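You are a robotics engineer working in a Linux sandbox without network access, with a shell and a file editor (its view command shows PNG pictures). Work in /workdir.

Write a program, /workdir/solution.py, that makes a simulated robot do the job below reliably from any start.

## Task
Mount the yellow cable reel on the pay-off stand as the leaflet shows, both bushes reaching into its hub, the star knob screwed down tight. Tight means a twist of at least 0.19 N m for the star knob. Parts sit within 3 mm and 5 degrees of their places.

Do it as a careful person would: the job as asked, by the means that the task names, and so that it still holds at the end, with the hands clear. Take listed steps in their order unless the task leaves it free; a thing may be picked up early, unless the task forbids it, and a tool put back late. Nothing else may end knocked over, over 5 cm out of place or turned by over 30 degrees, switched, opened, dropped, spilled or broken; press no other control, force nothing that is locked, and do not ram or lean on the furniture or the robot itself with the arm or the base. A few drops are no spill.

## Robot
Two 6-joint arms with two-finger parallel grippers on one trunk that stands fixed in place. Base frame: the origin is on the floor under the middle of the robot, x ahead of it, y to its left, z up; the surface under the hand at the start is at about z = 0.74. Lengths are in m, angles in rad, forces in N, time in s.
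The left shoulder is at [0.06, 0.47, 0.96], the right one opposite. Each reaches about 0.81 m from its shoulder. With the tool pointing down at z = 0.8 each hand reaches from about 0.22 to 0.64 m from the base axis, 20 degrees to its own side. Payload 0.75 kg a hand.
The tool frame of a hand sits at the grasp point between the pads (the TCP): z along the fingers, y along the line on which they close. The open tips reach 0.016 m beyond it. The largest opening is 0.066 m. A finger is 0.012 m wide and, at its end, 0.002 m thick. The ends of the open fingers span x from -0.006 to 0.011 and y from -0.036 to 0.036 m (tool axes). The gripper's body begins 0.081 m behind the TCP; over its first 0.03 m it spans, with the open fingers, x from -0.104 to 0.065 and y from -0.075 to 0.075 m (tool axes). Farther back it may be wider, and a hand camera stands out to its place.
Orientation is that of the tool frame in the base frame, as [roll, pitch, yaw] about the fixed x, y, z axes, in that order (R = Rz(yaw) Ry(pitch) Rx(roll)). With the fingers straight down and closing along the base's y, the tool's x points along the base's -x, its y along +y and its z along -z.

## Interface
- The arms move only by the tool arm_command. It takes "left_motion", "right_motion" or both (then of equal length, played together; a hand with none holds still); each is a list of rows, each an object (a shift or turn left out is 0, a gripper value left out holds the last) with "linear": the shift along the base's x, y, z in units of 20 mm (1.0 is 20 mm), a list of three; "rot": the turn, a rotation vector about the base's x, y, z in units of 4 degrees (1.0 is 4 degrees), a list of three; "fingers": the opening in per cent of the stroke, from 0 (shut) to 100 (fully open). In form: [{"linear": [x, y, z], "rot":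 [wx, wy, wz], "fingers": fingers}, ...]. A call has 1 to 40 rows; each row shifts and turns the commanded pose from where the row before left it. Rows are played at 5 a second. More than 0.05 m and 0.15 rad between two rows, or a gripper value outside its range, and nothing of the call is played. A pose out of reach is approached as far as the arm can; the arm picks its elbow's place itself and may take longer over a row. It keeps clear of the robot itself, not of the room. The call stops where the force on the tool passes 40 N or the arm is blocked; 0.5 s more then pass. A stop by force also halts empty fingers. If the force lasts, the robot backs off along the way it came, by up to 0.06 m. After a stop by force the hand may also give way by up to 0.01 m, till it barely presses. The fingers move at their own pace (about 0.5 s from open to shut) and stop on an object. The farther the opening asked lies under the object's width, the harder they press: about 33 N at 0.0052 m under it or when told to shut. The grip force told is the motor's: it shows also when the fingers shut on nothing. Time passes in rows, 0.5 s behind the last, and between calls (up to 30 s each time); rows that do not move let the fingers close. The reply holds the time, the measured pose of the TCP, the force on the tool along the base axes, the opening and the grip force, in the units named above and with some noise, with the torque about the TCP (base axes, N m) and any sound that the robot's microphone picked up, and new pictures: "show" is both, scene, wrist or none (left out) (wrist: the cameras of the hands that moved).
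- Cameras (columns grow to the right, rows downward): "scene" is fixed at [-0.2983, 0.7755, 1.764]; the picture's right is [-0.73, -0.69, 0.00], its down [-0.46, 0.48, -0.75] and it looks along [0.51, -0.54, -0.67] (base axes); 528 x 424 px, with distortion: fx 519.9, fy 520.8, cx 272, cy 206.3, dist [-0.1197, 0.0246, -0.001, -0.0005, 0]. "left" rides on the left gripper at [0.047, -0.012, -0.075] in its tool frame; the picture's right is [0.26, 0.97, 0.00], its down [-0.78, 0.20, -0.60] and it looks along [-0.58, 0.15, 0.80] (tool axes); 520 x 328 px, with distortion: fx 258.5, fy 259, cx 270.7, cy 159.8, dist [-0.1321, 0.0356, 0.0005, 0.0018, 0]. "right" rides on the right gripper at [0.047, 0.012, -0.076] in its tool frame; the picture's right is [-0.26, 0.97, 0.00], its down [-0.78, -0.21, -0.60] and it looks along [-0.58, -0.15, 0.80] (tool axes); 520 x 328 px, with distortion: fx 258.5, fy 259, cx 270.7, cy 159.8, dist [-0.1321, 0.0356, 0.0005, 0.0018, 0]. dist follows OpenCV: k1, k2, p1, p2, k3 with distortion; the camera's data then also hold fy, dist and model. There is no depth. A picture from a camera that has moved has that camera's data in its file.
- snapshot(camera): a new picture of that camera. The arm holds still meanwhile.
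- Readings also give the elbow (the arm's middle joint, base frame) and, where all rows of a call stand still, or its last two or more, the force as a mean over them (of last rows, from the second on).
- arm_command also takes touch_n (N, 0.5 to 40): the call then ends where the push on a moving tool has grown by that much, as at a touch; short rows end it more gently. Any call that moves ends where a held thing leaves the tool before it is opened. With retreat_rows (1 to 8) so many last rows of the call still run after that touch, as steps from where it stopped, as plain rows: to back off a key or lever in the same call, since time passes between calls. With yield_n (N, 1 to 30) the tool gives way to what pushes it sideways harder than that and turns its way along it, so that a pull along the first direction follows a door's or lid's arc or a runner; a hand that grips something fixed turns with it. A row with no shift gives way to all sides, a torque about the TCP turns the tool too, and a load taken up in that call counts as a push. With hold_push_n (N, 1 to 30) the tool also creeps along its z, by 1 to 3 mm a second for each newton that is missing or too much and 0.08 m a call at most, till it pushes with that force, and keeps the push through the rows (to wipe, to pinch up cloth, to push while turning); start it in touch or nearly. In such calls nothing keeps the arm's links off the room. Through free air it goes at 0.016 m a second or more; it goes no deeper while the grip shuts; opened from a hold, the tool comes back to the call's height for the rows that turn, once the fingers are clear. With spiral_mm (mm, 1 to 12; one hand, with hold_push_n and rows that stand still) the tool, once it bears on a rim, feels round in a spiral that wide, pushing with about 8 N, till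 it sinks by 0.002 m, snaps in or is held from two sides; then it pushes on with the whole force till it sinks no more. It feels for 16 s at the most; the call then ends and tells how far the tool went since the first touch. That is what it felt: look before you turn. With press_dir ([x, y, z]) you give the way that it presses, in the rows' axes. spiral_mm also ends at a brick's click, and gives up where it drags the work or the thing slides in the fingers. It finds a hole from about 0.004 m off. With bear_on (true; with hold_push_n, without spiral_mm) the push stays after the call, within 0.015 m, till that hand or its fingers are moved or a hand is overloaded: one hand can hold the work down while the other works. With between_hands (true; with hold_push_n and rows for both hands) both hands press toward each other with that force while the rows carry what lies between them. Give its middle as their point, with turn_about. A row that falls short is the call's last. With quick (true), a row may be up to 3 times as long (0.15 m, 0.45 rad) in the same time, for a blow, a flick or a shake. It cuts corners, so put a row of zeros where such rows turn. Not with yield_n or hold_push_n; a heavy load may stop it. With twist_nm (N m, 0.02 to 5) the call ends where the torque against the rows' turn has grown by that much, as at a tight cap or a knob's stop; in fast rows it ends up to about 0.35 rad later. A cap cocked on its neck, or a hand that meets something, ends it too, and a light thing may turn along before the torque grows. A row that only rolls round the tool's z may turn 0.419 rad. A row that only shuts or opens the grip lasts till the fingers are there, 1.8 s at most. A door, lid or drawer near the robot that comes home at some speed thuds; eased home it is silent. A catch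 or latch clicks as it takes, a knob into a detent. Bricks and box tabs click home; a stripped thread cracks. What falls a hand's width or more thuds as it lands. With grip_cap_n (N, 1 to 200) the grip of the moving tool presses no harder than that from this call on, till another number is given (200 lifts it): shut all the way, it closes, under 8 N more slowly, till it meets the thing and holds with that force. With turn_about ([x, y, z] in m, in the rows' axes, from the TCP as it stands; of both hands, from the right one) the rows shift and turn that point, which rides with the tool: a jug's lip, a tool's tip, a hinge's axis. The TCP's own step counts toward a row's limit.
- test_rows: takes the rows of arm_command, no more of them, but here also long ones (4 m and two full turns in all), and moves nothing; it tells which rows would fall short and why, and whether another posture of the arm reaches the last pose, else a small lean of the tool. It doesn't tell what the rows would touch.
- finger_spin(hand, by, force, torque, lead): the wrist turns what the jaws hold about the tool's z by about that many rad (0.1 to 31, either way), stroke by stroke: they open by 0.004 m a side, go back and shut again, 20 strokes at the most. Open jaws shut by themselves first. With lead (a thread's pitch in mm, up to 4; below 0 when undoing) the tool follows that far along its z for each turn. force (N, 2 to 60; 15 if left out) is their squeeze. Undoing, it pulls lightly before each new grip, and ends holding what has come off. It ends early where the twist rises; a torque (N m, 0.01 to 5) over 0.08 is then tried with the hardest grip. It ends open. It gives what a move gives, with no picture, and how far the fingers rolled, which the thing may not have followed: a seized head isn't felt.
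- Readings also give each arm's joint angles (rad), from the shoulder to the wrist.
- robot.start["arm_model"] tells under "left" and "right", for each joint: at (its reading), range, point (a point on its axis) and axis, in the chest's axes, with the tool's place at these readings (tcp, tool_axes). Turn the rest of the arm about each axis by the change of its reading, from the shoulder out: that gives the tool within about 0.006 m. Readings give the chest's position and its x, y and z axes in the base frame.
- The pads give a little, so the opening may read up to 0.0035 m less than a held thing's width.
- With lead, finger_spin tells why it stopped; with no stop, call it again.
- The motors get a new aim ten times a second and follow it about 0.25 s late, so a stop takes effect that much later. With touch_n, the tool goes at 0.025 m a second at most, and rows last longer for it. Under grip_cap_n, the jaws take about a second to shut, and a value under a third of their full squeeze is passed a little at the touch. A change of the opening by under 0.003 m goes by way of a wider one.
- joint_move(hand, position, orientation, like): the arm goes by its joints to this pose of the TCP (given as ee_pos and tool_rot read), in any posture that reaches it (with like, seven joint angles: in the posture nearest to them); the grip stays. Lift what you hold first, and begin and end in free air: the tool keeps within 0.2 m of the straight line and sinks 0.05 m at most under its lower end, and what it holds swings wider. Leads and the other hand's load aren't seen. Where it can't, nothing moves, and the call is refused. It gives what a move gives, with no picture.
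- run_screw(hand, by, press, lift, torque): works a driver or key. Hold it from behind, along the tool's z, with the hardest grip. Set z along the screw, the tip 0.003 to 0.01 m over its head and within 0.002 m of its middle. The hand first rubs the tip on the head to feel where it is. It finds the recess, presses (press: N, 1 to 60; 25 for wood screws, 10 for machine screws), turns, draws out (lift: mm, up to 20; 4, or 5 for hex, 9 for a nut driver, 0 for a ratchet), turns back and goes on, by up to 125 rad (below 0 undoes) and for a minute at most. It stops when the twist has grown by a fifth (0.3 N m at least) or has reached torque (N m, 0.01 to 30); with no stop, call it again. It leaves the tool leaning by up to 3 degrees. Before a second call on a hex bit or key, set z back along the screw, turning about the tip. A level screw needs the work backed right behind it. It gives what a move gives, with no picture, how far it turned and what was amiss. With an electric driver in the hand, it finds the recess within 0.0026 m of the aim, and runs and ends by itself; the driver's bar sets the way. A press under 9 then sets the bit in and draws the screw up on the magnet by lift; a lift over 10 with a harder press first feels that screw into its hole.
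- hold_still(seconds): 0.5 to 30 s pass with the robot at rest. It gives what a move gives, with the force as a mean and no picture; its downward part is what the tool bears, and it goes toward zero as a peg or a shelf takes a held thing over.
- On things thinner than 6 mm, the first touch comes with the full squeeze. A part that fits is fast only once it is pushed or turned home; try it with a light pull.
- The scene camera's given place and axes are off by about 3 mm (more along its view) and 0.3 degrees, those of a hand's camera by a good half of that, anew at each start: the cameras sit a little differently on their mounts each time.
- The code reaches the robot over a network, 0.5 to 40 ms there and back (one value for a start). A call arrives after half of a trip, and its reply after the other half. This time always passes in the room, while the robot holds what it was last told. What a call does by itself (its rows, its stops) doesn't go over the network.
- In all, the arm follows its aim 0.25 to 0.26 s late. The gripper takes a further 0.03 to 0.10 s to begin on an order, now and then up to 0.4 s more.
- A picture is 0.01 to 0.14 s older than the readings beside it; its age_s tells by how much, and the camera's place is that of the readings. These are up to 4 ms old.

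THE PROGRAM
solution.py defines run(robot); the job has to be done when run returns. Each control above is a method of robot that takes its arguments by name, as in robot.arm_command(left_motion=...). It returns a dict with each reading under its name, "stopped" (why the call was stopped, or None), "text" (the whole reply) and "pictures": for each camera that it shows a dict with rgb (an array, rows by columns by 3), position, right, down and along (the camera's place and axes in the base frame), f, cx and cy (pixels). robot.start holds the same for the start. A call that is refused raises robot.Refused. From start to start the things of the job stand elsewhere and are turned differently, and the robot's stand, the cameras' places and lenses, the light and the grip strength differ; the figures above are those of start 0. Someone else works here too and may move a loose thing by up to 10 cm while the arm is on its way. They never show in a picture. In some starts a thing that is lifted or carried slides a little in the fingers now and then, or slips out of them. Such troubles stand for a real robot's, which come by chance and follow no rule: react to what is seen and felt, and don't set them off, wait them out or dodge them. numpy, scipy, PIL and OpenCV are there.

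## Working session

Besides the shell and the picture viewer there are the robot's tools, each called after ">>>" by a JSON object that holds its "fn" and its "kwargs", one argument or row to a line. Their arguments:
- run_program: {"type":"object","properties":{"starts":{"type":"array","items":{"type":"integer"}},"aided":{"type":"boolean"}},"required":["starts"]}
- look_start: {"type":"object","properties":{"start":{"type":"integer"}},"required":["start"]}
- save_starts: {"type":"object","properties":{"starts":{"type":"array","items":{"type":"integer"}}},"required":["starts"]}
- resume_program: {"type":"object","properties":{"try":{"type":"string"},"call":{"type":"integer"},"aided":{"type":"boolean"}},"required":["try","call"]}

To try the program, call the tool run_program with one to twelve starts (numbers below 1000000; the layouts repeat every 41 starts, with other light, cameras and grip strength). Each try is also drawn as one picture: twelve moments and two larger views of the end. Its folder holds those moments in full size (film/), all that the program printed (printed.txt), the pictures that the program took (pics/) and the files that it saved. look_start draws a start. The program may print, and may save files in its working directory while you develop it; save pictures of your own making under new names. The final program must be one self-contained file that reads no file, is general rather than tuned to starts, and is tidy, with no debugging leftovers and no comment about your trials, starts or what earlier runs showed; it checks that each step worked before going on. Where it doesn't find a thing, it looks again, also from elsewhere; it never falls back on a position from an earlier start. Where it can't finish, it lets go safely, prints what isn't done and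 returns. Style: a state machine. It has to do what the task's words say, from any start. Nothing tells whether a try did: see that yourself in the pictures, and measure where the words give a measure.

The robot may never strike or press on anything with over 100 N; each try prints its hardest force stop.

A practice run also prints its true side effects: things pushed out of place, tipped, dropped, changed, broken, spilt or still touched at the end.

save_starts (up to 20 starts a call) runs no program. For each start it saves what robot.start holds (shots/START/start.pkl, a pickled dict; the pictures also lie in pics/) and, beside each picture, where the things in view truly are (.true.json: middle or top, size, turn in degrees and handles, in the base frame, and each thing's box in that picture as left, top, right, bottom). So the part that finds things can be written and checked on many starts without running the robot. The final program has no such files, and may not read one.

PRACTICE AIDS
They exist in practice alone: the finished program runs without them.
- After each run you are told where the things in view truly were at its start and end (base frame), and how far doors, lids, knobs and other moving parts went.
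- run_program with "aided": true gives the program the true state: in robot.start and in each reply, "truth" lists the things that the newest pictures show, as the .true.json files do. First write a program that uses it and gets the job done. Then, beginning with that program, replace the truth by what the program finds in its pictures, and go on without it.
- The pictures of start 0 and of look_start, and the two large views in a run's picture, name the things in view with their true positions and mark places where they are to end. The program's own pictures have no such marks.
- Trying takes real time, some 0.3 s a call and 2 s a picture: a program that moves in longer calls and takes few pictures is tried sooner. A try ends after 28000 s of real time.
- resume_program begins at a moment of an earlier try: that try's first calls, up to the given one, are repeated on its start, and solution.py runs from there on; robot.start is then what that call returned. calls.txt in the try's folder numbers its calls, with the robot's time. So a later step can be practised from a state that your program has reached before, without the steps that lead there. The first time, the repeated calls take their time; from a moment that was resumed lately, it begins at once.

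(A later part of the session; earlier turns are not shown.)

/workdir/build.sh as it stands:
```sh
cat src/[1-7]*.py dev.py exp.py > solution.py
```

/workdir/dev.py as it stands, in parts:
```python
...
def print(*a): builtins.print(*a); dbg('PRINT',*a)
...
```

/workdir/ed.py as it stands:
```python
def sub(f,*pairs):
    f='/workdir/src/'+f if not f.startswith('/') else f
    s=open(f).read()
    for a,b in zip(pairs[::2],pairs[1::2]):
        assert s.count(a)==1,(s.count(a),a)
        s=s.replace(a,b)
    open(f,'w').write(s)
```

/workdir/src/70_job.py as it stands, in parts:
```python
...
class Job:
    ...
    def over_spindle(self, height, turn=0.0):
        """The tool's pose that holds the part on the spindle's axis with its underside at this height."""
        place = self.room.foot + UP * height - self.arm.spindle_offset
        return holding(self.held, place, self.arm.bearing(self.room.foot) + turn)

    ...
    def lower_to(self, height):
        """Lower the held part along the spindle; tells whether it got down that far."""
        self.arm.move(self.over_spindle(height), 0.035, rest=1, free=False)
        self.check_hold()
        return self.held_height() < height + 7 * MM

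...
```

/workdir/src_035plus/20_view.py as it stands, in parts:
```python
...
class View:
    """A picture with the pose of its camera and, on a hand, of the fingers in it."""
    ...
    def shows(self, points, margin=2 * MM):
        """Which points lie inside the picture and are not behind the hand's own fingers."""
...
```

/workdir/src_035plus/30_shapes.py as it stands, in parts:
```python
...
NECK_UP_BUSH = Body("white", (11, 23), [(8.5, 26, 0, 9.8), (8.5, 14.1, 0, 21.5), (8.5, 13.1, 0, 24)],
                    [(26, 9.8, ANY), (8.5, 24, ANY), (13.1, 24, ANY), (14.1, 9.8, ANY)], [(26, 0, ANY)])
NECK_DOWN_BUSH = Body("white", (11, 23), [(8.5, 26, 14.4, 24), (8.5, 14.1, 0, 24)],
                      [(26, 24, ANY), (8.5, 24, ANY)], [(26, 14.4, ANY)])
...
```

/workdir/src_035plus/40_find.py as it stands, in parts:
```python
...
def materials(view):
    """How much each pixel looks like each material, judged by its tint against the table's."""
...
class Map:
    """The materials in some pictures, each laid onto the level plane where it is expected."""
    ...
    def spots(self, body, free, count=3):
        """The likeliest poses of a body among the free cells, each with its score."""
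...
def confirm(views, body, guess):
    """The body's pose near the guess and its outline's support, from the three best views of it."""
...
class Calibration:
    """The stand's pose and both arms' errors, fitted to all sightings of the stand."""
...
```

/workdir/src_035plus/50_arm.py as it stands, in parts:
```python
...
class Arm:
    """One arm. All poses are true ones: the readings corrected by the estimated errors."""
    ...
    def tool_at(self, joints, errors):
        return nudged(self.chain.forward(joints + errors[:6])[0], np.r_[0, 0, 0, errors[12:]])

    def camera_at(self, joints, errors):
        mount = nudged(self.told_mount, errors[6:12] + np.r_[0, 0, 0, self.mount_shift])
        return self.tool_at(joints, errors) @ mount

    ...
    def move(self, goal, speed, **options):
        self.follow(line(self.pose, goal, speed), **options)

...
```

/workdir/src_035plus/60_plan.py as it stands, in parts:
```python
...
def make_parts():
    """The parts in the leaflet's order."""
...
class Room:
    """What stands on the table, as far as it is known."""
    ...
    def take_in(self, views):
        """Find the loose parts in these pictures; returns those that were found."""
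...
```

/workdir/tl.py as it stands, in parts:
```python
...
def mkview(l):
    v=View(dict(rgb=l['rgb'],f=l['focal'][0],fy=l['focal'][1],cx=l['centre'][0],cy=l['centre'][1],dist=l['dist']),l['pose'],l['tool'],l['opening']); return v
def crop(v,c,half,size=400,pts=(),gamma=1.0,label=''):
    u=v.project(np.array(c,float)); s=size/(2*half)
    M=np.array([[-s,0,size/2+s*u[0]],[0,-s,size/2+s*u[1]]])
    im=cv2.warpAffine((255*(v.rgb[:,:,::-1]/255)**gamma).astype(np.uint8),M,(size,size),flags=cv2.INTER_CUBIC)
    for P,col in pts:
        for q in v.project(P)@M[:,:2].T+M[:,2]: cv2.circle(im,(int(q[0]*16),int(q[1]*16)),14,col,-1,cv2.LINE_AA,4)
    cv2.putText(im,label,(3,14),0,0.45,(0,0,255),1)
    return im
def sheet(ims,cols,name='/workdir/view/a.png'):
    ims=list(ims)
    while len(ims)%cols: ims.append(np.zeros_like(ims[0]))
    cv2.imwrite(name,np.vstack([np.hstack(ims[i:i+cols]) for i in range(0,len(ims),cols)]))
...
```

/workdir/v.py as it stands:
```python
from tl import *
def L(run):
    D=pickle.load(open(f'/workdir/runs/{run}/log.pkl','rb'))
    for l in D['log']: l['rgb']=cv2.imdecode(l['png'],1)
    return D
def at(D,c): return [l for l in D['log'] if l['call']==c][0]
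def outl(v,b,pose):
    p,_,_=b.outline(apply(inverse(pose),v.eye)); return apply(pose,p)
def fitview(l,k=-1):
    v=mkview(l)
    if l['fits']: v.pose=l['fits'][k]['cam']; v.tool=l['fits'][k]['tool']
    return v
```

>>> {"fn": "run_program", "kwargs": {
  "starts": [82,83,85,86,87,89,90,91,93,94,97,101],
  "aided": true
}}

```text
start 82: the program ran to its end; ended at 571 s after 371 calls; force stops 0; side effects: none; picture: runs/040_start82/film.png
truly, at the start (base frame, m): cork brake disc middle [0.433, -0.043, 0.744], turned 145.0 degrees; flanged bush middle [0.446, -0.203, 0.752], turned -19.0 degrees; yellow cable reel middle [0.462, 0.325, 0.773], turned -90.0 degrees; flanged bush middle [0.331, -0.103, 0.752], turned -106.0 degrees; brake spring middle [0.261, 0.135, 0.751], turned -63.0 degrees; star knob middle [0.528, -0.14, 0.752], turned -21.0 degrees
truly, at the end (base frame, m): yellow cable reel middle [0.397, 0.12, 0.812], turned -116.0 degrees; flanged bush middle [0.523, 0.059, 0.758], turned 22.0 degrees; brake spring middle [0.346, 0.118, 0.856], turned -97.0 degrees; star knob middle [0.431, 0.077, 0.857], turned -43.0 degrees; orbit crank middle [0.377, -0.765, 0.753], turned -90.0 degrees
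The cork disc is mounted.
The lower bush is mounted.
The reel is mounted.
The spring is nowhere to be seen in a pose in which it can be taken.
The star knob is nowhere to be seen in a pose in which it can be taken.

start 83: the program ran to its end; ended at 9679 s after 4264 calls; force stops 0; side effects: none; picture: runs/040_start83/film.png
truly, at the start (base frame, m): cork brake disc middle [0.256, 0.037, 0.744], turned 36.0 degrees; flanged bush middle [0.284, -0.071, 0.752], turned 36.0 degrees; yellow cable reel middle [0.486, 0.261, 0.773], turned 86.0 degrees; flanged bush middle [0.404, -0.152, 0.752], turned -67.0 degrees; brake spring middle [0.468, -0.253, 0.751], turned 113.0 degrees; star knob middle [0.363, -0.069, 0.752], turned 82.0 degrees
truly, at the end (base frame, m): cork brake disc middle [0.3, 0.039, 0.756], turned 76.0 degrees; flanged bush middle [0.284, -0.071, 0.752], turned 36.0 degrees; yellow cable reel middle [0.486, 0.261, 0.773], turned 86.0 degrees; flanged bush middle [0.404, -0.152, 0.752], turned -67.0 degrees; brake spring middle [0.468, -0.253, 0.751], turned 113.0 degrees; orbit crank middle [0.377, -0.815, 0.753], turned -90.0 degrees
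 it lies.
Trouble: no hand can take the cork disc where it lies.
Trouble: no hand can take the cork disc where it lies.
Trouble: no hand can take the cork disc where it lies.
Trouble: no hand can take the cork disc where it lies.
Trouble: no hand can take the cork disc where it lies.
Trouble: no hand can take the cork disc where it lies.
Trouble: no hand can take the cork disc where it lies.
Trouble: no hand can take the cork disc where it lies.
Trouble: no hand can take the cork disc where it lies.
Trouble: no hand can take the cork disc where it lies.
Trouble: no hand can take the cork disc where it lies.
Trouble: no hand can take the cork disc where it lies.
Trouble: no hand can take the cork disc where it lies.
Trouble: no hand can take the cork disc where it lies.
Trouble: no hand can take the cork disc where it lies.
Trouble: no hand can take the cork disc where it lies.
Trouble: no hand can take the cork disc where it lies.
Trouble: no hand can take the cork disc where it lies.
Trouble: no hand can take the cork disc where it lies.
Trouble: no hand can take the cork disc where it lies.
Trouble: no hand can take the cork disc where it lies.
Trouble: no hand can take the cork disc where it lies.
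Trouble: no hand can take the cork disc where it lies.
Trouble: no hand can take the cork disc where it lies.
Trouble: no hand can take the cork disc where it lies.
Trouble: no hand can take the cork disc where it lies.
Trouble: no hand can take the cork disc where it lies.
Trouble: no hand can take the cork disc where it lies.
Trouble: no hand can take the cork disc where it lies.
Trouble: no hand can take the cork disc where it lies.
Trouble: no hand can take the cork disc where it lies.
Trouble: no hand can take the cork disc where it lies.
Trouble: no hand can take the cork disc where it lies.
Trouble: no hand can take the cork disc where it lies.
Trouble: no hand can take the cork disc where it lies.
Trouble: no hand can take the cork disc where it lies.
Trouble: no hand can take the cork disc where it lies.
Trouble: no hand can take the cork disc where it lies.
Trouble: no hand can take the cork disc where it lies.
Trouble: no hand can take the cork disc where it lies.
Trouble: no hand can take the cork disc where it lies.
Trouble: no hand can take the cork disc where it lies.
Trouble: no hand can take the cork disc where it lies.
Trouble: no hand can take the cork disc where it lies.
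Not done: cork disc, lower bush, reel, upper bush, spring, star knob.

start 85: the program ran to its end; ended at 553 s after 362 calls; force stops 0; side effects: none; picture: runs/040_start85/film.png
truly, at the start (base frame, m): cork brake disc middle [0.405, -0.222, 0.744], turned -68.0 degrees; flanged bush middle [0.46, -0.483, 0.752], turned 21.0 degrees; yellow cable reel middle [0.525, 0.138, 0.773], turned 2.0 degrees; flanged bush middle [0.54, -0.219, 0.752], turned -73.0 degrees; brake spring middle [0.401, -0.368, 0.751], turned 80.0 degrees; star knob middle [0.606, -0.439, 0.752], turned 52.0 degrees
truly, at the end (base frame, m): yellow cable reel middle [0.547, -0.081, 0.812], turned -22.0 degrees; flanged bush middle [0.565, -0.127, 0.857], turned 134.0 degrees; brake spring middle [0.416, -0.368, 0.751], turned 78.0 degrees; star knob middle [0.617, -0.254, 0.752], turned 85.0 degrees; pay-off leaflet middle [0.827, -0.177, 0.873], turned -74.0 degrees
The cork disc is mounted.
The lower bush is mounted.
The reel is mounted.

start 86: the program ran to its end; ended at 396 s after 261 calls; force stops 0; side effects: none; picture: runs/040_start86/film.png
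truly, at the start (base frame, m): cork brake disc middle [0.249, -0.06, 0.744], turned -160.0 degrees; flanged bush middle [0.495, -0.279, 0.752], turned -124.0 degrees; yellow cable reel middle [0.384, 0.272, 0.773], turned 107.0 degrees; flanged bush middle [0.363, -0.171, 0.752], turned -90.0 degrees; brake spring middle [0.281, -0.242, 0.751], turned -5.0 degrees; star knob middle [0.507, -0.124, 0.752], turned 133.0 degrees
truly, at the end (base frame, m): yellow cable reel middle [0.397, 0.02, 0.812], turned 94.0 degrees; flanged bush middle [0.355, -0.189, 0.752], turned 34.0 degrees; brake spring middle [0.311, -0.144, 0.753], turned 98.0 degrees; star knob middle [0.507, -0.152, 0.752], turned -102.0 degrees; pay-off leaflet middle [0.709, 0.022, 0.873], turned -87.0 degrees
The cork disc is mounted.
The lower bush is mounted.
The reel is mounted.

start 87: the program ran to its end; ended at 630 s after 322 calls; force stops 1, the hardest at 40 N; side effects: none; picture: runs/040_start87/film.png
truly, at the start (base frame, m): cork brake disc middle [0.366, -0.183, 0.744], turned -58.0 degrees; flanged bush middle [0.347, -0.287, 0.752], turned -48.0 degrees; yellow cable reel middle [0.424, 0.426, 0.773], turned -145.0 degrees; flanged bush middle [0.373, 0.008, 0.752], turned -110.0 degrees; brake spring middle [0.453, -0.128, 0.751], turned -150.0 degrees; star knob middle [0.566, -0.088, 0.752], turned 129.0 degrees
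truly, at the end (base frame, m): cork brake disc middle [0.497, 0.12, 0.764], turned -11.0 degrees; flanged bush middle [0.471, 0.078, 0.773], turned 2.0 degrees; yellow cable reel middle [0.458, 0.334, 0.773], turned -157.0 degrees; flanged bush middle [0.373, 0.008, 0.752], turned -110.0 degrees; brake spring middle [0.453, -0.128, 0.751], turned -150.0 degrees; orbit crank middle [0.477, -0.765, 0.753], turned -90.0 degrees
Trouble: the cork disc is not where it was.
Trouble: no hand can take the cork disc where it lies.
Trouble: no hand can take the cork disc where it lies.
Trouble: no hand can take the cork disc where it lies.
Trouble: no hand can take the cork disc where it lies.
Trouble: no hand can take the cork disc where it lies.
Trouble: the cork disc is not in the fingers.

start 89: the program ran to its end; ended at 312 s after 188 calls; force stops 0; side effects: none; picture: runs/040_start89/film.png
truly, at the start (base frame, m): cork brake disc middle [0.426, -0.304, 0.744], turned -7.0 degrees; flanged bush middle [0.239, -0.066, 0.752], turned 25.0 degrees; yellow cable reel middle [0.337, 0.27, 0.773], turned -120.0 degrees; flanged bush middle [0.326, -0.147, 0.752], turned -82.0 degrees; brake spring middle [0.387, -0.084, 0.751], turned -141.0 degrees; star knob middle [0.451, -0.11, 0.752], turned -169.0 degrees
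truly, at the end (base frame, m): flanged bush middle [0.275, -0.014, 0.758], turned 113.0 degrees; yellow cable reel middle [0.399, 0.069, 0.802], turned -135.0 degrees; flanged bush middle [0.326, -0.147, 0.752], turned -82.0 degrees; brake spring middle [0.387, -0.084, 0.751], turned -141.0 degrees; star knob middle [0.451, -0.11, 0.752], turned -169.0 degrees; pay-off leaflet middle [0.651, 0.109, 0.873], turned -93.0 degrees; orbit crank middle [0.377, -0.815, 0.753], turned -90.0 degrees

start 90: the program ran to its end; ended at 567 s after 361 calls; force stops 0; side effects: payoff knob is still touched; picture: runs/040_start90/film.png
truly, at the start (base frame, m): cork brake disc middle [0.357, 0.015, 0.744], turned 134.0 degrees; flanged bush middle [0.462, -0.239, 0.752], turned 53.0 degrees; yellow cable reel middle [0.471, 0.325, 0.773], turned 17.0 degrees; flanged bush middle [0.416, -0.101, 0.752], turned -76.0 degrees; brake spring middle [0.326, 0.121, 0.751], turned 134.0 degrees; star knob middle [0.555, -0.215, 0.752], turned -21.0 degrees
truly, at the end (base frame, m): yellow cable reel middle [0.496, 0.12, 0.812], turned -3.0 degrees; flanged bush middle [0.439, 0.075, 0.857], turned -42.0 degrees; orbit crank middle [0.477, -0.765, 0.753], turned -90.0 degrees
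The cork disc is mounted.
The lower bush is mounted.
The reel is mounted.
The upper bush is nowhere to be seen in a pose in which it can be taken.
Trouble: the star knob is not where it was.
Trouble: the fingers do not get down to the star knob.

start 91: the program ran to its end; ended at 706 s after 447 calls; force stops 0; side effects: none; picture: runs/040_start91/film.png
truly, at the start (base frame, m): cork brake disc middle [0.548, -0.226, 0.744], turned -106.0 degrees; flanged bush middle [0.428, -0.016, 0.752], turned 75.0 degrees; yellow cable reel middle [0.302, 0.323, 0.773], turned -90.0 degrees; flanged bush middle [0.329, -0.019, 0.752], turned -54.0 degrees; brake spring middle [0.519, -0.085, 0.751], turned -67.0 degrees; star knob middle [0.526, 0.124, 0.752], turned -124.0 degrees
truly, at the end (base frame, m): yellow cable reel middle [0.397, 0.12, 0.812], turned -106.0 degrees; flanged bush middle [0.245, -0.011, 0.752], turned -124.0 degrees; star knob middle [0.573, 0.282, 0.752], turned 1.0 degrees; pay-off leaflet middle [0.713, 0.087, 0.873], turned -87.0 degrees; orbit crank middle [0.377, -0.765, 0.753], turned -90.0 degrees
The cork disc is mounted.
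The lower bush is mounted.
The reel is mounted.
The spring is nowhere to be seen in a pose in which it can be taken.

start 93: the program ran to its end; ended at 365 s after 236 calls; force stops 0; side effects: payoff reel was dropped, not set down; picture: runs/040_start93/film.png
truly, at the start (base frame, m): cork brake disc middle [0.327, -0.221, 0.744], turned 18.0 degrees; flanged bush middle [0.265, -0.052, 0.752], turned -13.0 degrees; yellow cable reel middle [0.357, 0.252, 0.773], turned -76.0 degrees; flanged bush middle [0.373, -0.112, 0.752], turned -90.0 degrees; brake spring middle [0.441, -0.131, 0.751], turned -76.0 degrees; star knob middle [0.266, -0.343, 0.752], turned 49.0 degrees
truly, at the end (base frame, m): cork brake disc middle [0.392, -0.047, 0.752], turned -1.0 degrees; yellow cable reel middle [0.398, 0.07, 0.803], turned -93.0 degrees; flanged bush middle [0.373, -0.112, 0.752], turned -90.0 degrees; brake spring middle [0.441, -0.131, 0.751], turned -76.0 degrees; star knob middle [0.266, -0.343, 0.752], turned 49.0 degrees; pay-off leaflet middle [0.69, 0.145, 0.873], turned -91.0 degrees; orbit crank middle [0.377, -0.815, 0.753], turned -90.0 degrees

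start 94: the program ran to its end; ended at 584 s after 373 calls; force stops 1, the hardest at 40 N; side effects: none; picture: runs/040_start94/film.png
truly, at the start (base frame, m): cork brake disc middle [0.395, -0.079, 0.744], turned 87.0 degrees; flanged bush middle [0.484, -0.085, 0.752], turned -77.0 degrees; yellow cable reel middle [0.397, 0.291, 0.773], turned 35.0 degrees; flanged bush middle [0.301, -0.147, 0.752], turned -109.0 degrees; brake spring middle [0.455, -0.149, 0.751], turned 18.0 degrees; star knob middle [0.249, -0.019, 0.752], turned 135.0 degrees; pay-off leaflet middle [0.703, 0.014, 0.873], turned -85.0 degrees
truly, at the end (base frame, m): yellow cable reel middle [0.397, 0.07, 0.812], turned 13.0 degrees; flanged bush middle [0.243, -0.271, 0.752], turned 59.0 degrees; brake spring middle [0.435, -0.02, 0.763], turned 46.0 degrees; star knob middle [0.375, 0.044, 0.855], turned 102.0 degrees; pay-off leaflet middle [0.703, 0.014, 0.873], turned -85.0 degrees; orbit crank middle [0.377, -0.815, 0.753], turned -90.0 degrees
The cork disc is mounted.
The lower bush is mounted.
The reel is mounted.
The spring is nowhere to be seen in a pose in which it can be taken.

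start 97: the program ran to its end; ended at 386 s after 244 calls; force stops 0; side effects: none; picture: runs/040_start97/film.png
truly, at the start (base frame, m): 
truly, at the end (base frame, m): yellow cable reel middle [0.447, -0.08, 0.812], turned 14.0 degrees; flanged bush middle [0.478, -0.21, 0.763], turned 152.0 degrees; brake spring middle [0.513, -0.212, 0.751], turned -31.0 degrees; star knob middle [0.433, -0.208, 0.752], turned 9.0 degrees
The cork disc is mounted.
The lower bush is mounted.
The reel is mounted.
Trouble: no hand can take the spring where it lies.
The spring is nowhere to be seen in a pose in which it can be taken.
Not done: spring, star knob.

start 101: the program ran to its end; ended at 426 s after 276 calls; force stops 0; side effects: none; picture: runs/040_start101/film.png
truly, at the start (base frame, m): cork brake disc middle [0.436, -0.216, 0.744], turned 43.0 degrees; flanged bush middle [0.316, -0.385, 0.752], turned 169.0 degrees; yellow cable reel middle [0.359, 0.227, 0.773], turned 93.0 degrees; flanged bush middle [0.283, -0.197, 0.752], turned -67.0 degrees; brake spring middle [0.381, -0.132, 0.751], turned 138.0 degrees; star knob middle [0.255, -0.085, 0.752], turned 126.0 degrees; pay-off leaflet middle [0.609, -0.036, 0.873], turned -93.0 degrees
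truly, at the end (base frame, m): flanged bush middle [0.397, 0.02, 0.781], turned 130.0 degrees; yellow cable reel middle [0.397, 0.02, 0.812], turned 81.0 degrees; flanged bush middle [0.385, -0.014, 0.854], turned -88.0 degrees; brake spring middle [0.428, 0.01, 0.845], turned 164.0 degrees; star knob middle [0.218, -0.061, 0.752], turned 95.0 degrees; pay-off leaflet middle [0.609, -0.036, 0.873], turned -93.0 degrees
The cork disc is mounted.
Trouble: the lower bush is not where it was.
The lower bush is mounted.
The reel is mounted.
```

```bash
cd /workdir; for d in runs/040*; do grep -h DROP $d/dbg.txt | sed "s/^DROP/${d#runs/040_start}/"; done; du -sh runs/040_start83
```

```text
101 upper from r173 z202 moved 48 r221 z12 tilt 180 call 169 GOOD
101 upper from r3 z200 moved 41 r38 z114 tilt 154 call 188 BAD
101 spring from r1 z196 moved 34 r34 z105 tilt 69 call 216 BAD
101 knob from r174 z186 moved 4 r176 z12 tilt 0 call 248 GOOD
101 knob from r130 z205 moved 72 r197 z12 tilt 180 call 267 BAD
82 upper from r198 z209 moved 209 r135 z18 tilt 14 call 158 BAD
82 spring from r128 z200 moved 13 r140 z11 tilt 0 call 180 GOOD
82 spring from r22 z197 moved 36 r58 z116 tilt 0 call 201 GOOD
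82 not found
82 knob from r288 z183 moved 7 r288 z12 tilt 0 call 269 GOOD
82 knob from r258 z201 moved 33 r288 z12 tilt 0 call 293 GOOD
82 knob from r5 z204 moved 53 r53 z117 tilt 0 call 316 GOOD
82 not found
83 disc from r130 z196 moved 14 r144 z4 tilt 0 call 57 GOOD
83 disc from r97 z196 moved 8 r106 z16 tilt 0 call 79 GOOD
85 upper from r6 z188 moved 48 r54 z117 tilt 0 call 186 BAD
85 spring from r323 z181 moved 4 r325 z11 tilt 0 call 208 GOOD
85 spring from r294 z198 moved 27 r321 z11 tilt 0 call 232 GOOD
85 spring from r318 z159 moved 4 r321 z11 tilt 0 call 250 GOOD
85 spring from r317 z153 moved 3 r319 z11 tilt 0 call 270 GOOD
85 knob from r364 z163 moved 4 r367 z12 tilt 0 call 291 GOOD
85 knob from r152 z206 moved 37 r189 z12 tilt 0 call 316 GOOD
85 knob from r148 z204 moved 38 r186 z12 tilt 0 call 340 GOOD
85 knob from r187 z207 moved 4 r191 z12 tilt 0 call 361 GOOD
86 upper from r191 z185 moved 5 r188 z12 tilt 180 call 160 GOOD
86 upper from r96 z203 moved 115 r210 z12 tilt 0 call 181 BAD
86 spring from r180 z194 moved 21 r182 z13 tilt 90 call 206 BAD
86 knob from r110 z204 moved 45 r155 z14 tilt 7 call 232 GOOD
86 knob from r132 z204 moved 76 r205 z12 tilt 180 call 252 BAD
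87 disc from r221 z195 moved 49 r267 z4 tilt 0 call 80 GOOD
87 disc from r5 z196 moved 43 r39 z23 tilt 13 call 101 GOOD
87 disc from r15 z199 moved 74 r88 z16 tilt 180 call 139 GOOD
87 disc from r1 z188 moved 4 r4 z24 tilt 180 call 235 GOOD
87 lower from r2 z208 moved 52 r50 z33 tilt 22 call 273 BAD
87 reel from r168 z237 moved 52 r214 z33 tilt 0 call 301 GOOD
87 reel from r214 z206 moved 3 r215 z33 tilt 0 call 321 GOOD
89 disc from r208 z192 moved 35 r242 z4 tilt 0 call 59 GOOD
89 disc from r37 z189 moved 19 r57 z21 tilt 9 call 81 GOOD
89 disc from r3 z184 moved 3 r3 z24 tilt 0 call 108 GOOD
89 lower from r75 z212 moved 105 r170 z12 tilt 0 call 128 GOOD
89 lower from r135 z205 moved 23 r151 z18 tilt 15 call 148 BAD
89 reel from r4 z231 moved 4 r3 z62 tilt 0 call 179 GOOD
90 upper from r37 z207 moved 40 r77 z117 tilt 180 call 210 GOOD
90 not found
90 spring from r36 z197 moved 4 r33 z87 tilt 90 call 280 BAD
90 knob from r106 z204 moved 321 r412 z-576 tilt 90 call 352 BAD
91 upper from r154 z205 moved 1 r154 z12 tilt 180 call 202 GOOD
91 upper from r153 z184 moved 86 r202 z12 tilt 0 call 225 BAD
91 spring from r240 z159 moved 2 r239 z11 tilt 0 call 251 GOOD
91 spring from r107 z205 moved 35 r142 z11 tilt 0 call 273 GOOD
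91 spring from r91 z202 moved 25 r114 z23 tilt 0 call 294 GOOD
91 not found
91 knob from r365 z205 moved 9 r356 z12 tilt 0 call 355 GOOD
91 knob from r185 z203 moved 40 r224 z12 tilt 0 call 375 GOOD
91 knob from r75 z203 moved 34 r108 z24 tilt 0 call 400 GOOD
91 knob from r88 z208 moved 151 r238 z12 tilt 180 call 438 BAD
93 disc from r301 z197 moved 2 r301 z4 tilt 0 call 59 GOOD
93 disc from r77 z183 moved 44 r121 z12 tilt 16 call 79 BAD
93 lower from r181 z163 moved 8 r173 z12 tilt 0 call 107 GOOD
93 lower from r173 z138 moved 6 r176 z12 tilt 0 call 129 GOOD
93 lower from r178 z208 moved 5 r181 z12 tilt 0 call 153 GOOD
93 lower from r1 z200 moved 3 r4 z32 tilt 0 call 177 GOOD
93 reel from r73 z239 moved 56 r130 z42 tilt 6 call 196 GOOD
93 reel from r8 z231 moved 6 r4 z63 tilt 0 call 227 GOOD
94 upper from r137 z202 moved 237 r374 z12 tilt 0 call 163 BAD
94 spring from r226 z137 moved 3 r226 z11 tilt 0 call 183 GOOD
94 spring from r67 z200 moved 31 r97 z23 tilt 0 call 203 GOOD
94 not found
94 knob from r128 z202 moved 97 r221 z12 tilt 0 call 263 GOOD
94 knob from r213 z59 moved 65 r176 z12 tilt 0 call 324 GOOD
94 knob from r165 z204 moved 12 r176 z12 tilt 0 call 343 GOOD
94 knob from r23 z206 moved 12 r34 z115 tilt 14 call 364 GOOD
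97 upper from r109 z203 moved 26 r131 z21 tilt 177 call 163 GOOD
97 upper from r90 z209 moved 39 r128 z23 tilt 31 call 188 BAD
678M	runs/040_start83
```

```bash
cd /workdir; rm -rf runs/040_start83/pics runs/040_start83/log.pkl; df -h . | tail -1; cat > /tmp/e.py <<'EOF'
from ed import sub
sub('70_job.py','self.arm.move(self.over_spindle(height), 0.035, rest=1, free=False)','self.arm.move(self.over_spindle(height), 0.025, rest=1, free=False, touch_n=25)')
EOF
PYTHONPATH=. python /tmp/e.py; echo 'RESUME=[]' > exp.py; sh build.sh
```

```text
/dev/vda        252G  3.8G   78G   5% /
```

>>> {"fn": "run_program", "kwargs": {
  "starts": [20,21,22,23,24,25,26,27,28,29],
  "aided": true
}}

```text
start 20: the program ran to its end; ended at 714 s after 374 calls; force stops 0; side effects: none; picture: runs/041_start20/film.png
truly, at the start (base frame, m): cork brake disc middle [0.268, 0.145, 0.744], turned -128.0 degrees; flanged bush middle [0.31, -0.036, 0.752], turned 38.0 degrees; yellow cable reel middle [0.43, 0.246, 0.773], turned -98.0 degrees; flanged bush middle [0.38, -0.227, 0.752], turned -73.0 degrees; brake spring middle [0.285, -0.207, 0.751], turned 136.0 degrees; star knob middle [0.643, -0.137, 0.752], turned -11.0 degrees; pay-off leaflet middle [0.716, 0.142, 0.873], turned -91.0 degrees
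truly, at the end (base frame, m): yellow cable reel middle [0.446, 0.019, 0.812], turned -96.0 degrees; flanged bush middle [0.447, 0.02, 0.843], turned -16.0 degrees; brake spring middle [0.447, 0.02, 0.866], turned 90.0 degrees; star knob middle [0.447, 0.02, 0.89], turned 8.0 degrees
The cork disc is mounted.
The lower bush is mounted.
The reel is mounted.
The upper bush is stuck above its seat.
The upper bush is stuck above its seat.
The upper bush is mounted.
The spring is mounted.
The star knob is turned down with a twist of 0.76 N m.
The reel is mounted and the star knob is tight.

start 21: the program ran to its end; ended at 665 s after 345 calls; force stops 0; side effects: none; picture: runs/041_start21/film.png
truly, at the start (base frame, m): 
truly, at the end (base frame, m): yellow cable reel middle [0.447, 0.069, 0.812], turned 31.0 degrees; flanged bush middle [0.447, 0.07, 0.843], turned -111.0 degrees; brake spring middle [0.447, 0.069, 0.866], turned 77.0 degrees; star knob middle [0.447, 0.07, 0.89], turned -30.0 degrees
The cork disc is mounted.
Trouble: the lower bush is not where it was.
The lower bush is mounted.
The reel is mounted.
The upper bush is stuck above its seat.
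The upper bush is mounted.
The spring is mounted.
The star knob is turned down with a twist of 0.78 N m.
The reel is mounted and the star knob is tight.

start 22: the program ran to its end; ended at 810 s after 426 calls; force stops 0; side effects: none; picture: runs/041_start22/film.png
truly, at the start (base frame, m): cork brake disc middle [0.596, -0.263, 0.744], turned 16.0 degrees; flanged bush middle [0.424, -0.287, 0.752], turned 120.0 degrees; yellow cable reel middle [0.544, 0.266, 0.773], turned 150.0 degrees; flanged bush middle [0.599, -0.132, 0.752], turned -102.0 degrees; brake spring middle [0.426, -0.195, 0.751], turned -109.0 degrees; star knob middle [0.406, 0.035, 0.752], turned -154.0 degrees
truly, at the end (base frame, m): yellow cable reel middle [0.547, 0.07, 0.812], turned 161.0 degrees; flanged bush middle [0.547, 0.07, 0.843], turned -80.0 degrees; brake spring middle [0.547, 0.07, 0.866], turned -76.0 degrees; star knob middle [0.547, 0.07, 0.89], turned 170.0 degrees
The cork disc is mounted.
The lower bush is mounted.
The reel is mounted.
The upper bush is mounted.
The spring is mounted.
The star knob is turned down with a twist of 0.72 N m.
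The reel is mounted and the star knob is tight.

start 23: the program ran to its end; ended at 644 s after 325 calls; force stops 0; side effects: none; picture: runs/041_start23/film.png
truly, at the start (base frame, m): cork brake disc middle [0.293, -0.299, 0.744], turned -55.0 degrees; flanged bush middle [0.505, -0.242, 0.752], turned -37.0 degrees; yellow cable reel middle [0.406, 0.326, 0.773], turned -84.0 degrees; flanged bush middle [0.397, -0.095, 0.752], turned -96.0 degrees; brake spring middle [0.369, -0.187, 0.751], turned -75.0 degrees; star knob middle [0.276, -0.055, 0.752], turned 46.0 degrees; pay-off leaflet middle [0.687, 0.085, 0.873], turned -104.0 degrees
truly, at the end (base frame, m): yellow cable reel middle [0.447, 0.02, 0.812], turned -80.0 degrees; flanged bush middle [0.447, 0.02, 0.843], turned -133.0 degrees; brake spring middle [0.447, 0.019, 0.866], turned -35.0 degrees; star knob middle [0.447, 0.02, 0.89], turned 85.0 degrees
The cork disc is mounted.
The lower bush is mounted.
The reel is mounted.
The upper bush is mounted.
The spring is mounted.
The star knob is turned down with a twist of 0.67 N m.
The reel is mounted and the star knob is tight.

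start 24: the program ran to its end; ended at 626 s after 310 calls; force stops 0; side effects: none; picture: runs/041_start24/film.png
truly, at the start (base frame, m): 
truly, at the end (base frame, m): yellow cable reel middle [0.397, 0.02, 0.812], turned -82.0 degrees; flanged bush middle [0.397, 0.02, 0.843], turned -118.0 degrees; brake spring middle [0.397, 0.02, 0.866], turned 155.0 degrees; star knob middle [0.397, 0.02, 0.89], turned 86.0 degrees
The cork disc is mounted.
The lower bush is mounted.
The reel is mounted.
The upper bush is mounted.
The spring is mounted.
The star knob is turned down with a twist of 0.66 N m.
The reel is mounted and the star knob is tight.

start 25: the program ran to its end; ended at 274 s after 142 calls; force stops 0; side effects: none; picture: runs/041_start25/film.png
truly, at the start (base frame, m): 
truly, at the end (base frame, m): 
The cork disc is mounted.
The lower bush is nowhere to be seen in a pose in which it can be taken.
Not done: lower bush, reel, upper bush, spring, star knob.

start 26: the program ran to its end; ended at 705 s after 351 calls; force stops 0; side effects: none; picture: runs/041_start26/film.png
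truly, at the start (base frame, m): cork brake disc middle [0.26, -0.276, 0.744], turned 152.0 degrees; flanged bush middle [0.224, -0.095, 0.752], turned 27.0 degrees; yellow cable reel middle [0.465, 0.246, 0.773], turned 41.0 degrees; flanged bush middle [0.369, -0.166, 0.752], turned -124.0 degrees; brake spring middle [0.338, -0.271, 0.751], turned 126.0 degrees; star knob middle [0.476, -0.115, 0.752], turned -155.0 degrees
truly, at the end (base frame, m): yellow cable reel middle [0.397, 0.019, 0.812], turned 19.0 degrees; flanged bush middle [0.397, 0.02, 0.843], turned -79.0 degrees; brake spring middle [0.397, 0.02, 0.866], turned -171.0 degrees; star knob middle [0.397, 0.02, 0.89], turned -168.0 degrees
The cork disc is mounted.
Trouble: the lower bush is not where it was.
The lower bush is mounted.
The reel is mounted.
The upper bush is stuck above its seat.
The upper bush is mounted.
The spring is mounted.
The star knob is turned down with a twist of 0.82 N m.
The reel is mounted and the star knob is tight.

start 27: the program ran to its end; ended at 706 s after 368 calls; force stops 0; side effects: none; picture: runs/041_start27/film.png
truly, at the start (base frame, m): 
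truly, at the end (base frame, m): yellow cable reel middle [0.446, -0.031, 0.812], turned 166.0 degrees; flanged bush middle [0.447, -0.03, 0.843], turned -45.0 degrees; brake spring middle [0.447, -0.03, 0.866], turned 35.0 degrees; star knob middle [0.447, -0.03, 0.89], turned 153.0 degrees
The cork disc is mounted.
The lower bush is mounted.
The reel is mounted.
The upper bush is stuck above its seat.
The upper bush is mounted.
The spring is mounted.
The star knob is turned down with a twist of 0.75 N m.
The reel is mounted and the star knob is tight.

start 28: the program ran to its end; ended at 766 s after 367 calls; force stops 0; side effects: none; picture: runs/041_start28/film.png
truly, at the start (base frame, m): 
truly, at the end (base frame, m): yellow cable reel middle [0.547, -0.08, 0.812], turned 80.0 degrees; flanged bush middle [0.547, -0.08, 0.843], turned -24.0 degrees; brake spring middle [0.547, -0.08, 0.866], turned -51.0 degrees; star knob middle [0.547, -0.08, 0.89], turned -96.0 degrees
The cork disc is mounted.
The lower bush is mounted.
Trouble: the reel is not where it was.
The reel is mounted.
The upper bush is mounted.
The spring is mounted.
The star knob is turned down with a twist of 0.82 N m.
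The reel is mounted and the star knob is tight.

start 29: the program ran to its end; ended at 619 s after 304 calls; force stops 1, the hardest at 40 N; side effects: none; picture: runs/041_start29/film.png
truly, at the start (base frame, m): cork brake disc middle [0.361, -0.293, 0.744], turned -131.0 degrees; flanged bush middle [0.283, -0.385, 0.752], turned 78.0 degrees; yellow cable reel middle [0.442, 0.291, 0.773], turned 35.0 degrees; flanged bush middle [0.376, -0.192, 0.752], turned -103.0 degrees; brake spring middle [0.54, -0.107, 0.751], turned 141.0 degrees; star knob middle [0.589, -0.229, 0.752], turned 68.0 degrees
truly, at the end (base frame, m): yellow cable reel middle [0.397, 0.02, 0.812], turned 7.0 degrees; flanged bush middle [0.397, 0.02, 0.843], turned -58.0 degrees; brake spring middle [0.397, 0.02, 0.866], turned 163.0 degrees; star knob middle [0.397, 0.02, 0.89], turned 101.0 degrees
The cork disc is mounted.
The lower bush is mounted.
The reel is mounted.
The upper bush is mounted.
The spring is mounted.
The star knob is turned down with a twist of 0.65 N m.
The reel is mounted and the star knob is tight.
```

```bash
cd /workdir; python sm.py 041 | sed -E 's/\[stop [0-9]+\] stopped in row [0-9]+ \((left|right) hand\): (it sank and bears[a-z ,]*|the torque grew by the amou?n?)//g; s/<<[0-9]+ The (star knob is turned|reel is mounted and)[^>]*>>//g' | cut -c1-420; cut -c1-260 runs/041_start25/dbg.txt | grep -v "watch stand" | head -12; grep -B8 -A4 "force on the tool" runs/041_start29/dbg.txt | cut -c1-160
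```

```text
== 041_start20 disc:L20/-50 lower:L20/0 reel:L25/-20 upper:R30/-40 <<162 The upper bush is stuck above its seat.>> jiggle@164 <<182 The upper bush is stuck above its seat.>> jiggle@186 spring:R30/50 knob:R35/4 @281  tighten@353   END t714 r0.812 b0.843 s0.866 k0.890
== 041_start21 disc:L25/-30 lower:R40/20 <<72 Trouble: the lower bush is not where it was.>> search@79 lower:R40/30 reel:L15/0 upper:R40/50 <<184 The upper bush is stuck above its seat.>> jiggle@186 spring:L15/0 knob:L15/-43 @276  tighten@328   END t665 r0.812 b0.843 s0.866 k0.890
== 041_start22 disc:R10/0 put_down@56 disc:L30/10 lower:R0/0 put_down@104 lower:L30/0 reel:L35/-30 upper:R30/0 put_down@198 upper:L30/0 spring:R0/0 put_down@253 spring:L30/10 knob:L30/34 screw@324 t tighten@404   END t810 r0.812 b0.843 s0.866 k0.890
== 041_start23 disc:R30/60 lower:R30/-30 reel:L25/-30 upper:R30/40 spring:R30/-30 knob:L20/-20 @243 t tighten@303   END t644 r0.812 b0.843 s0.866 k0.890
== 041_start24 disc:L10/-110 lower:R35/0 reel:L15/0 upper:R25/50 spring:R25/-30 knob:R25/9 @232 t tighten@290   END t626 r0.812 b0.843 s0.866 k0.890
== 041_start25 disc:R40/20 search@96 <<96 The lower bush is nowhere to be seen in a pose in which it can be taken.>> give_up@141 <<141 Not done: lower bush, reel, upper bush, spring, star knob.>> END t261 
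== 041_start26 disc:R20/60 lower:R25/90 <<72 Trouble: the lower bush is not where it was.>> search@79 lower:L30/0 reel:L15/0 upper:R25/-30 <<182 The upper bush is stuck above its seat.>> jiggle@185 spring:R20/-40 knob:R25/28 @271  tighten@330   END t705 r0.812 b0.843 s0.866 k0.890
== 041_start27 disc:R20/40 lower:R20/-30 reel:L35/40 upper:R20/0 <<176 The upper bush is stuck above its seat.>> jiggle@178 spring:R20/0 knob:R20/-44 screw@282  tighten@348   END t706 r0.812 b0.843 s0.866 k0.890
== 041_start28 disc:R30/0 lower:R30/-40 reel:L0/0 <<104 Trouble: the reel is not where it was.>> search@111 reel:L0/0 put_down@127 reel:R35/-10 upper:R30/-30 spring:R30/-30 knob:R30/7 @268  tighten@348   END t766 r0.812 b0.843 s0.866 k0.890
== 041_start29 disc:R20/-40 [stop 49] stopped in row 1 (right hand): the force on the tool passed  lower:R25/70 reel:L20/0 upper:R25/-30 spring:R25/0 knob:R25/-1 screw@232  tighten@287   END t618 r0.812 b0.843 s0.866 k0.890
0 t0 CALIBRATE
41 t68 SURVEY
    stand [ 0.5417 -0.028   0.74  ] [array([ 0.3, -0.1,  0.8, -1.6,  1.3, -1.3]), array([ 0.3, -0.1,  0.6, -0.6,  0.6,  0.9])] [array([ 0.642, -0.179]), None, array([0.516, 0.192]), array([ 0.419, -0.145]), array([ 0.457, -0.267]), array([ 0.537, -0.354])]
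67 t120 CHOOSE
    plan cork disc right lean 40 turn 20 cost 6.5 at [ 0.642 -0.179  0.74 ] stop None
67 t120 APPROACH
    70 approach disc s0.91 n99 d[ 1.7  1.  -1.5] r[-0.  0.  0.] at[ 100.1 -152.1   -1.5] tilt0.0 
70 t141 PICK
    75 grip w53.4 F [-3.4 -0.5  4.4]
    77 look_in_hand disc s0.81 n75 d[ 0.2 -0.8  0.9] r[-0.5  0.2  0. ] at[  98.6 -156.6   23.1] tilt1.6 
77 t148 CARRY
    80 look_in_hand disc s0.82 n76 d[ 0.3  0.2 -0.2] r[ 0.  -0.2 -0. ] at[ -0.4   1.6 177.8] tilt1.2 
0 t0 CALIBRATE
39 t69 SURVEY
    stand [0.3948 0.0197 0.74  ] [array([-0.8,  0. ,  0.2,  3.2,  0.1,  0.7]), array([ 0.4,  0. ,  0.1,  0.3, -1.1, -0.2])] [array([ 0.36 , -0.292]), array([ 0.
39 t69 CHOOSE
    plan cork disc right lean 20 turn -40 cost 5.0 at [ 0.36  -0.292  0.74 ] stop None
39 t69 APPROACH
    42 approach disc s0.97 n104 d[-0.3 -0.1 -0.1] r[ 0. -0. -0.] at[ -32.2 -314.2   -0.1] tilt0.0 true [0.361, -0.293, 0.744] t0 y-131.0
42 t90 PICK
   [stop 49] stopped in row 1 (right hand): the force on the tool passed its limit at 40 N (the readings are from after the stop); the commanded pose is now the
    49 grip w55.2 F [-0.1  0.   0.6]
    51 look_in_hand disc s0.87 n81 d[ 1.  -1.6  0.7] r[ 0.6 -0.7  0. ] at[ -32.6 -316.4   31. ] tilt0.5 true [0.361, -0.295, 0.776] t0 y-131.0
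51 t100 CARRY
    54 look_in_hand disc s0.89 n84 d[-0.   0.  -0.1] r[-0.1  0.  -0. ] at[ -0.   -0.8 167.6] tilt1.7 true [0.396, 0.018, 0.914] t2 y-66.0
```

View /workdir/runs/041_start25/film.png

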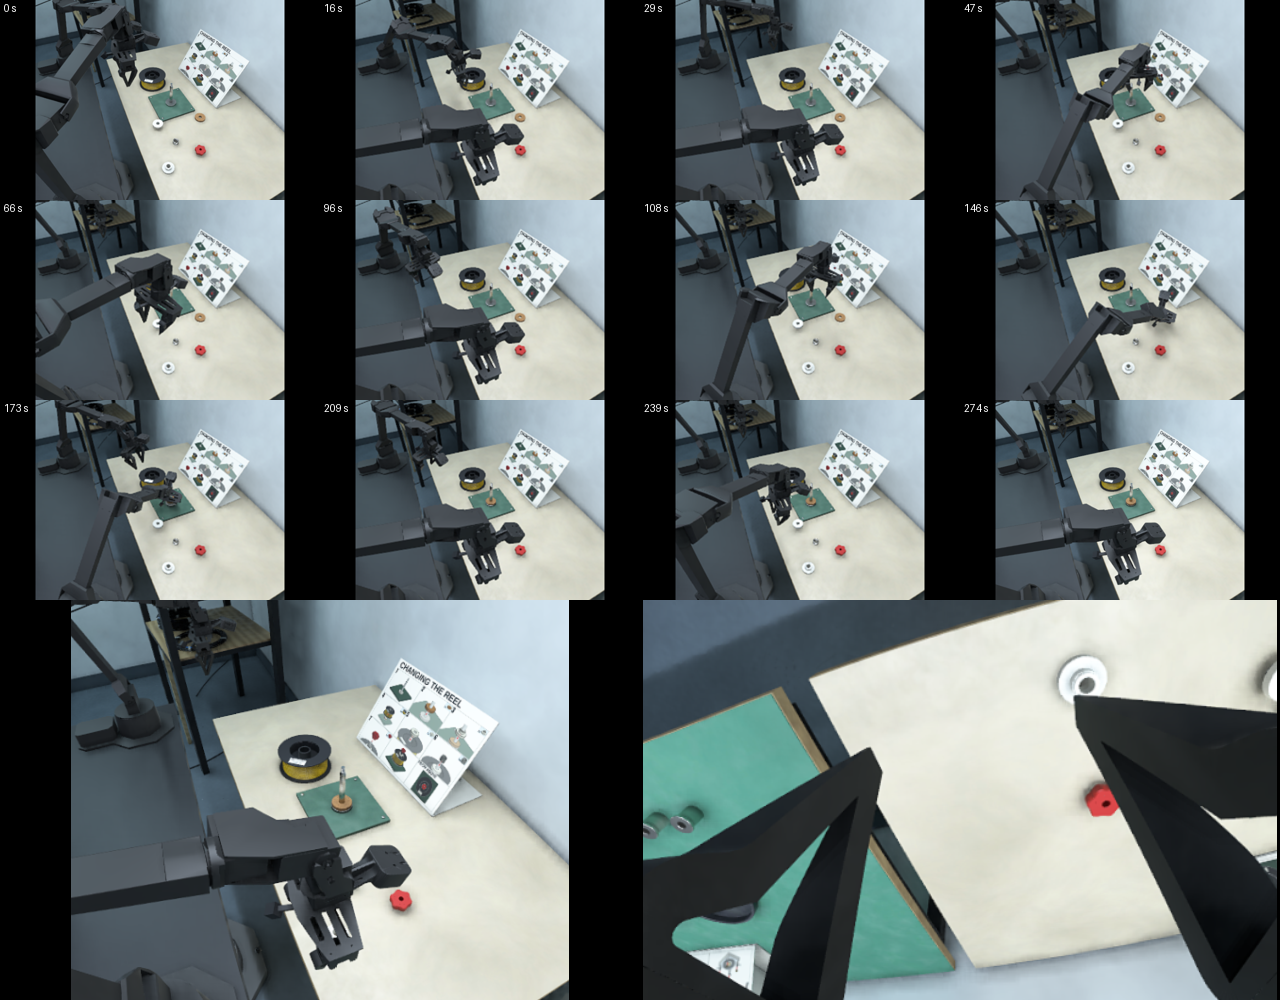

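```bash
cd /workdir; export MALLOC_TRIM_THRESHOLD_=1000000000 MALLOC_MMAP_THRESHOLD_=1000000000; cat > d5.py <<'EOF'
from v import *
View.place=lambda s:None
def views_of(run,last=None,first=0):
    D=L(run); key=[k for k in D['check'] if k[1]=='choose'][0]; c=D['check'][key]
    class Rb: start=D['start']
    A={}
    for h,e in zip(('left','right'),c['arms']):
        a=A[h]=Arm(Rb,h); a.errors=e['errors']; a.mount_shift=e['mount_shift']
    V=[]
    for l in D['log']:
        if first<=l['call']<=(last or key[0]):
            v=mkview(l); a=A[l['side']]; v.pose=a.camera_at(l['joints'],a.errors); v.tool=a.tool_at(l['joints'],a.errors); v.call=l['call']; v.truth=l['truth']; V.append(v)
    cal=Calibration([]); cal.stand=c['stand']; R=Room(cal,make_parts())
    return D,c,V,R
if __name__=='__main__':
    D,c,V,R=views_of('041_start25')
    ch=Map(V); R.take_in(V)
    for sc,sp in ch.spots(NECK_UP_BUSH,R.table_top):
        print(sc,sp[:3,3],[round(confirm(V,b,sp)[1],2) for b in (NECK_UP_BUSH,NECK_DOWN_BUSH)])
    g=np.array([0.41,-0.39,0.75])
    ims=[]
    for v in V:
        if v.shows(g) and np.linalg.norm(v.eye-g)<0.5:
            m=materials(v); a=crop(v,g,60,240,label=str(v.call)); w=mkview(dict(rgb=np.dstack([m['white'],m['table'],m['steel']])*255,focal=v.focal,centre=v.centre,dist=v.dist,pose=v.pose,tool=v.tool,opening=0)); ims+=[a,crop(w,g,60,240)]
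    sheet(ims[:24],6)
EOF
python d5.py; grep -A1 -E "^--- (4[3-9]|50) " runs/041_start29/replies.txt | cut -c1-330
```

```text
0.7832253 [ 0.42   -0.1425  0.74  ] [np.float64(0.32), np.float64(0.9)]
0.6168763 [ 0.765 -0.135  0.74 ] [np.float64(0.25), np.float64(0.33)]
0.443938 [ 0.3725 -0.3725  0.74  ] [np.float64(0.55), np.float64(0.59)]
--- 43 arm_command {'right_motion': 3}
t: 91.6 | right_ee_pos: [0.3639, -0.2943, 0.7847] | right_tool_rot: [-3.126, 0.351, 2.978] | right_ft_force: [-3.7, -2.1, 2.9] | right_torque: [-0.09, 0.04, -0.11] | right_gripper_width: 0.066 | right_finger_force: 0.0 | right_joint angles: [0.677, 0.305, 0.0, 2.286, -0.714, 0.417, 1.482] | right joints allow a turn about the to
--- 44 arm_command {'right_motion': 2}
t: 92.6 | right_ee_pos: [0.3655, -0.2954, 0.7846] | right_tool_rot: [-3.126, 0.354, 2.972] | right_ft_force: [-1.9, -1.7, 1.6] | right_torque: [0.15, -0.03, 0.01] | right_gripper_width: 0.066 | right_finger_force: 0.0 | right_joint angles: [0.674, 0.307, 0.0, 2.285, -0.726, 0.417, 1.494] | right joints allow a turn about the too
--- 45 arm_command {'right_motion': 2}
t: 93.5 | right_ee_pos: [0.3632, -0.2961, 0.7837] | right_tool_rot: [-3.119, 0.345, 2.972] | right_ft_force: [-2.6, -3.6, 0.9] | right_torque: [0.12, -0.08, 0.09] | right_gripper_width: 0.066 | right_finger_force: 0.0 | right_joint angles: [0.674, 0.309, 0.0, 2.285, -0.709, 0.424, 1.482] | right joints allow a turn about the too
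--- 46 arm_command {'right_motion': 5}
t: 95.1 | right_ee_pos: [0.3626, -0.2963, 0.7584] | right_tool_rot: [-3.117, 0.354, 2.983] | right_ft_force: [-3.2, -1.7, 8.4] | right_torque: [0.1, 0.1, 0.0] | right_gripper_width: 0.0651 | right_finger_force: 0.1 | right_joint angles: [0.679, 0.391, 0.0, 2.293, -0.887, 0.361, 1.663] | right joints allow a turn about the tool's
--- 47 arm_command {'right_motion': 2}
t: 96.1 | right_ee_pos: [0.3628, -0.2963, 0.758] | right_tool_rot: [-3.124, 0.358, 2.981] | right_ft_force: [-5.0, -2.2, 12.8] | right_torque: [0.33, 0.08, 0.25] | right_gripper_width: 0.065 | right_finger_force: 0.0 | right_joint angles: [0.677, 0.389, 0.0, 2.299, -0.911, 0.351, 1.688] | right joints allow a turn about the tool
--- 48 arm_command {'right_motion': 2}
t: 97.0 | right_ee_pos: [0.3628, -0.2958, 0.758] | right_tool_rot: [-3.131, 0.354, 2.979] | right_ft_force: [-4.6, -0.4, 11.4] | right_torque: [-0.66, 0.18, -0.15] | right_gripper_width: 0.0661 | right_finger_force: 0.1 | right_joint angles: [0.674, 0.389, 0.0, 2.299, -0.897, 0.344, 1.672] | right joints allow a turn about the t
--- 49 arm_command {'right_motion': 1, 'grip_cap_n': 200}
t: 97.8 | right_ee_pos: [0.3639, -0.2979, 0.7583] | right_tool_rot: [-3.133, 0.358, 2.969] | right_ft_force: [-0.1, 0.0, 0.6] | right_mean force: [-6.16, -0.57, 14.03] | right_torque: [0.18, 0.01, -0.02] | right_gripper_width: 0.0552 | right_finger_force: 22.9 | right_joint angles: [0.667, 0.387, 0.0, 2.3, -0.911, 0.342, 1.689] 
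--- 50 arm_command {'right_motion': 3}
t: 99.0 | right_ee_pos: [0.3619, -0.2987, 0.7884] | right_tool_rot: [-3.126, 0.351, 2.974] | right_ft_force: [0.8, 1.1, -5.1] | right_torque: [0.1, -0.04, 0.06] | right_gripper_width: 0.0552 | right_finger_force: 22.8 | right_joint angles: [0.67, 0.286, 0.0, 2.302, -0.712, 0.419, 1.477] | right joints allow a turn about the tool
```

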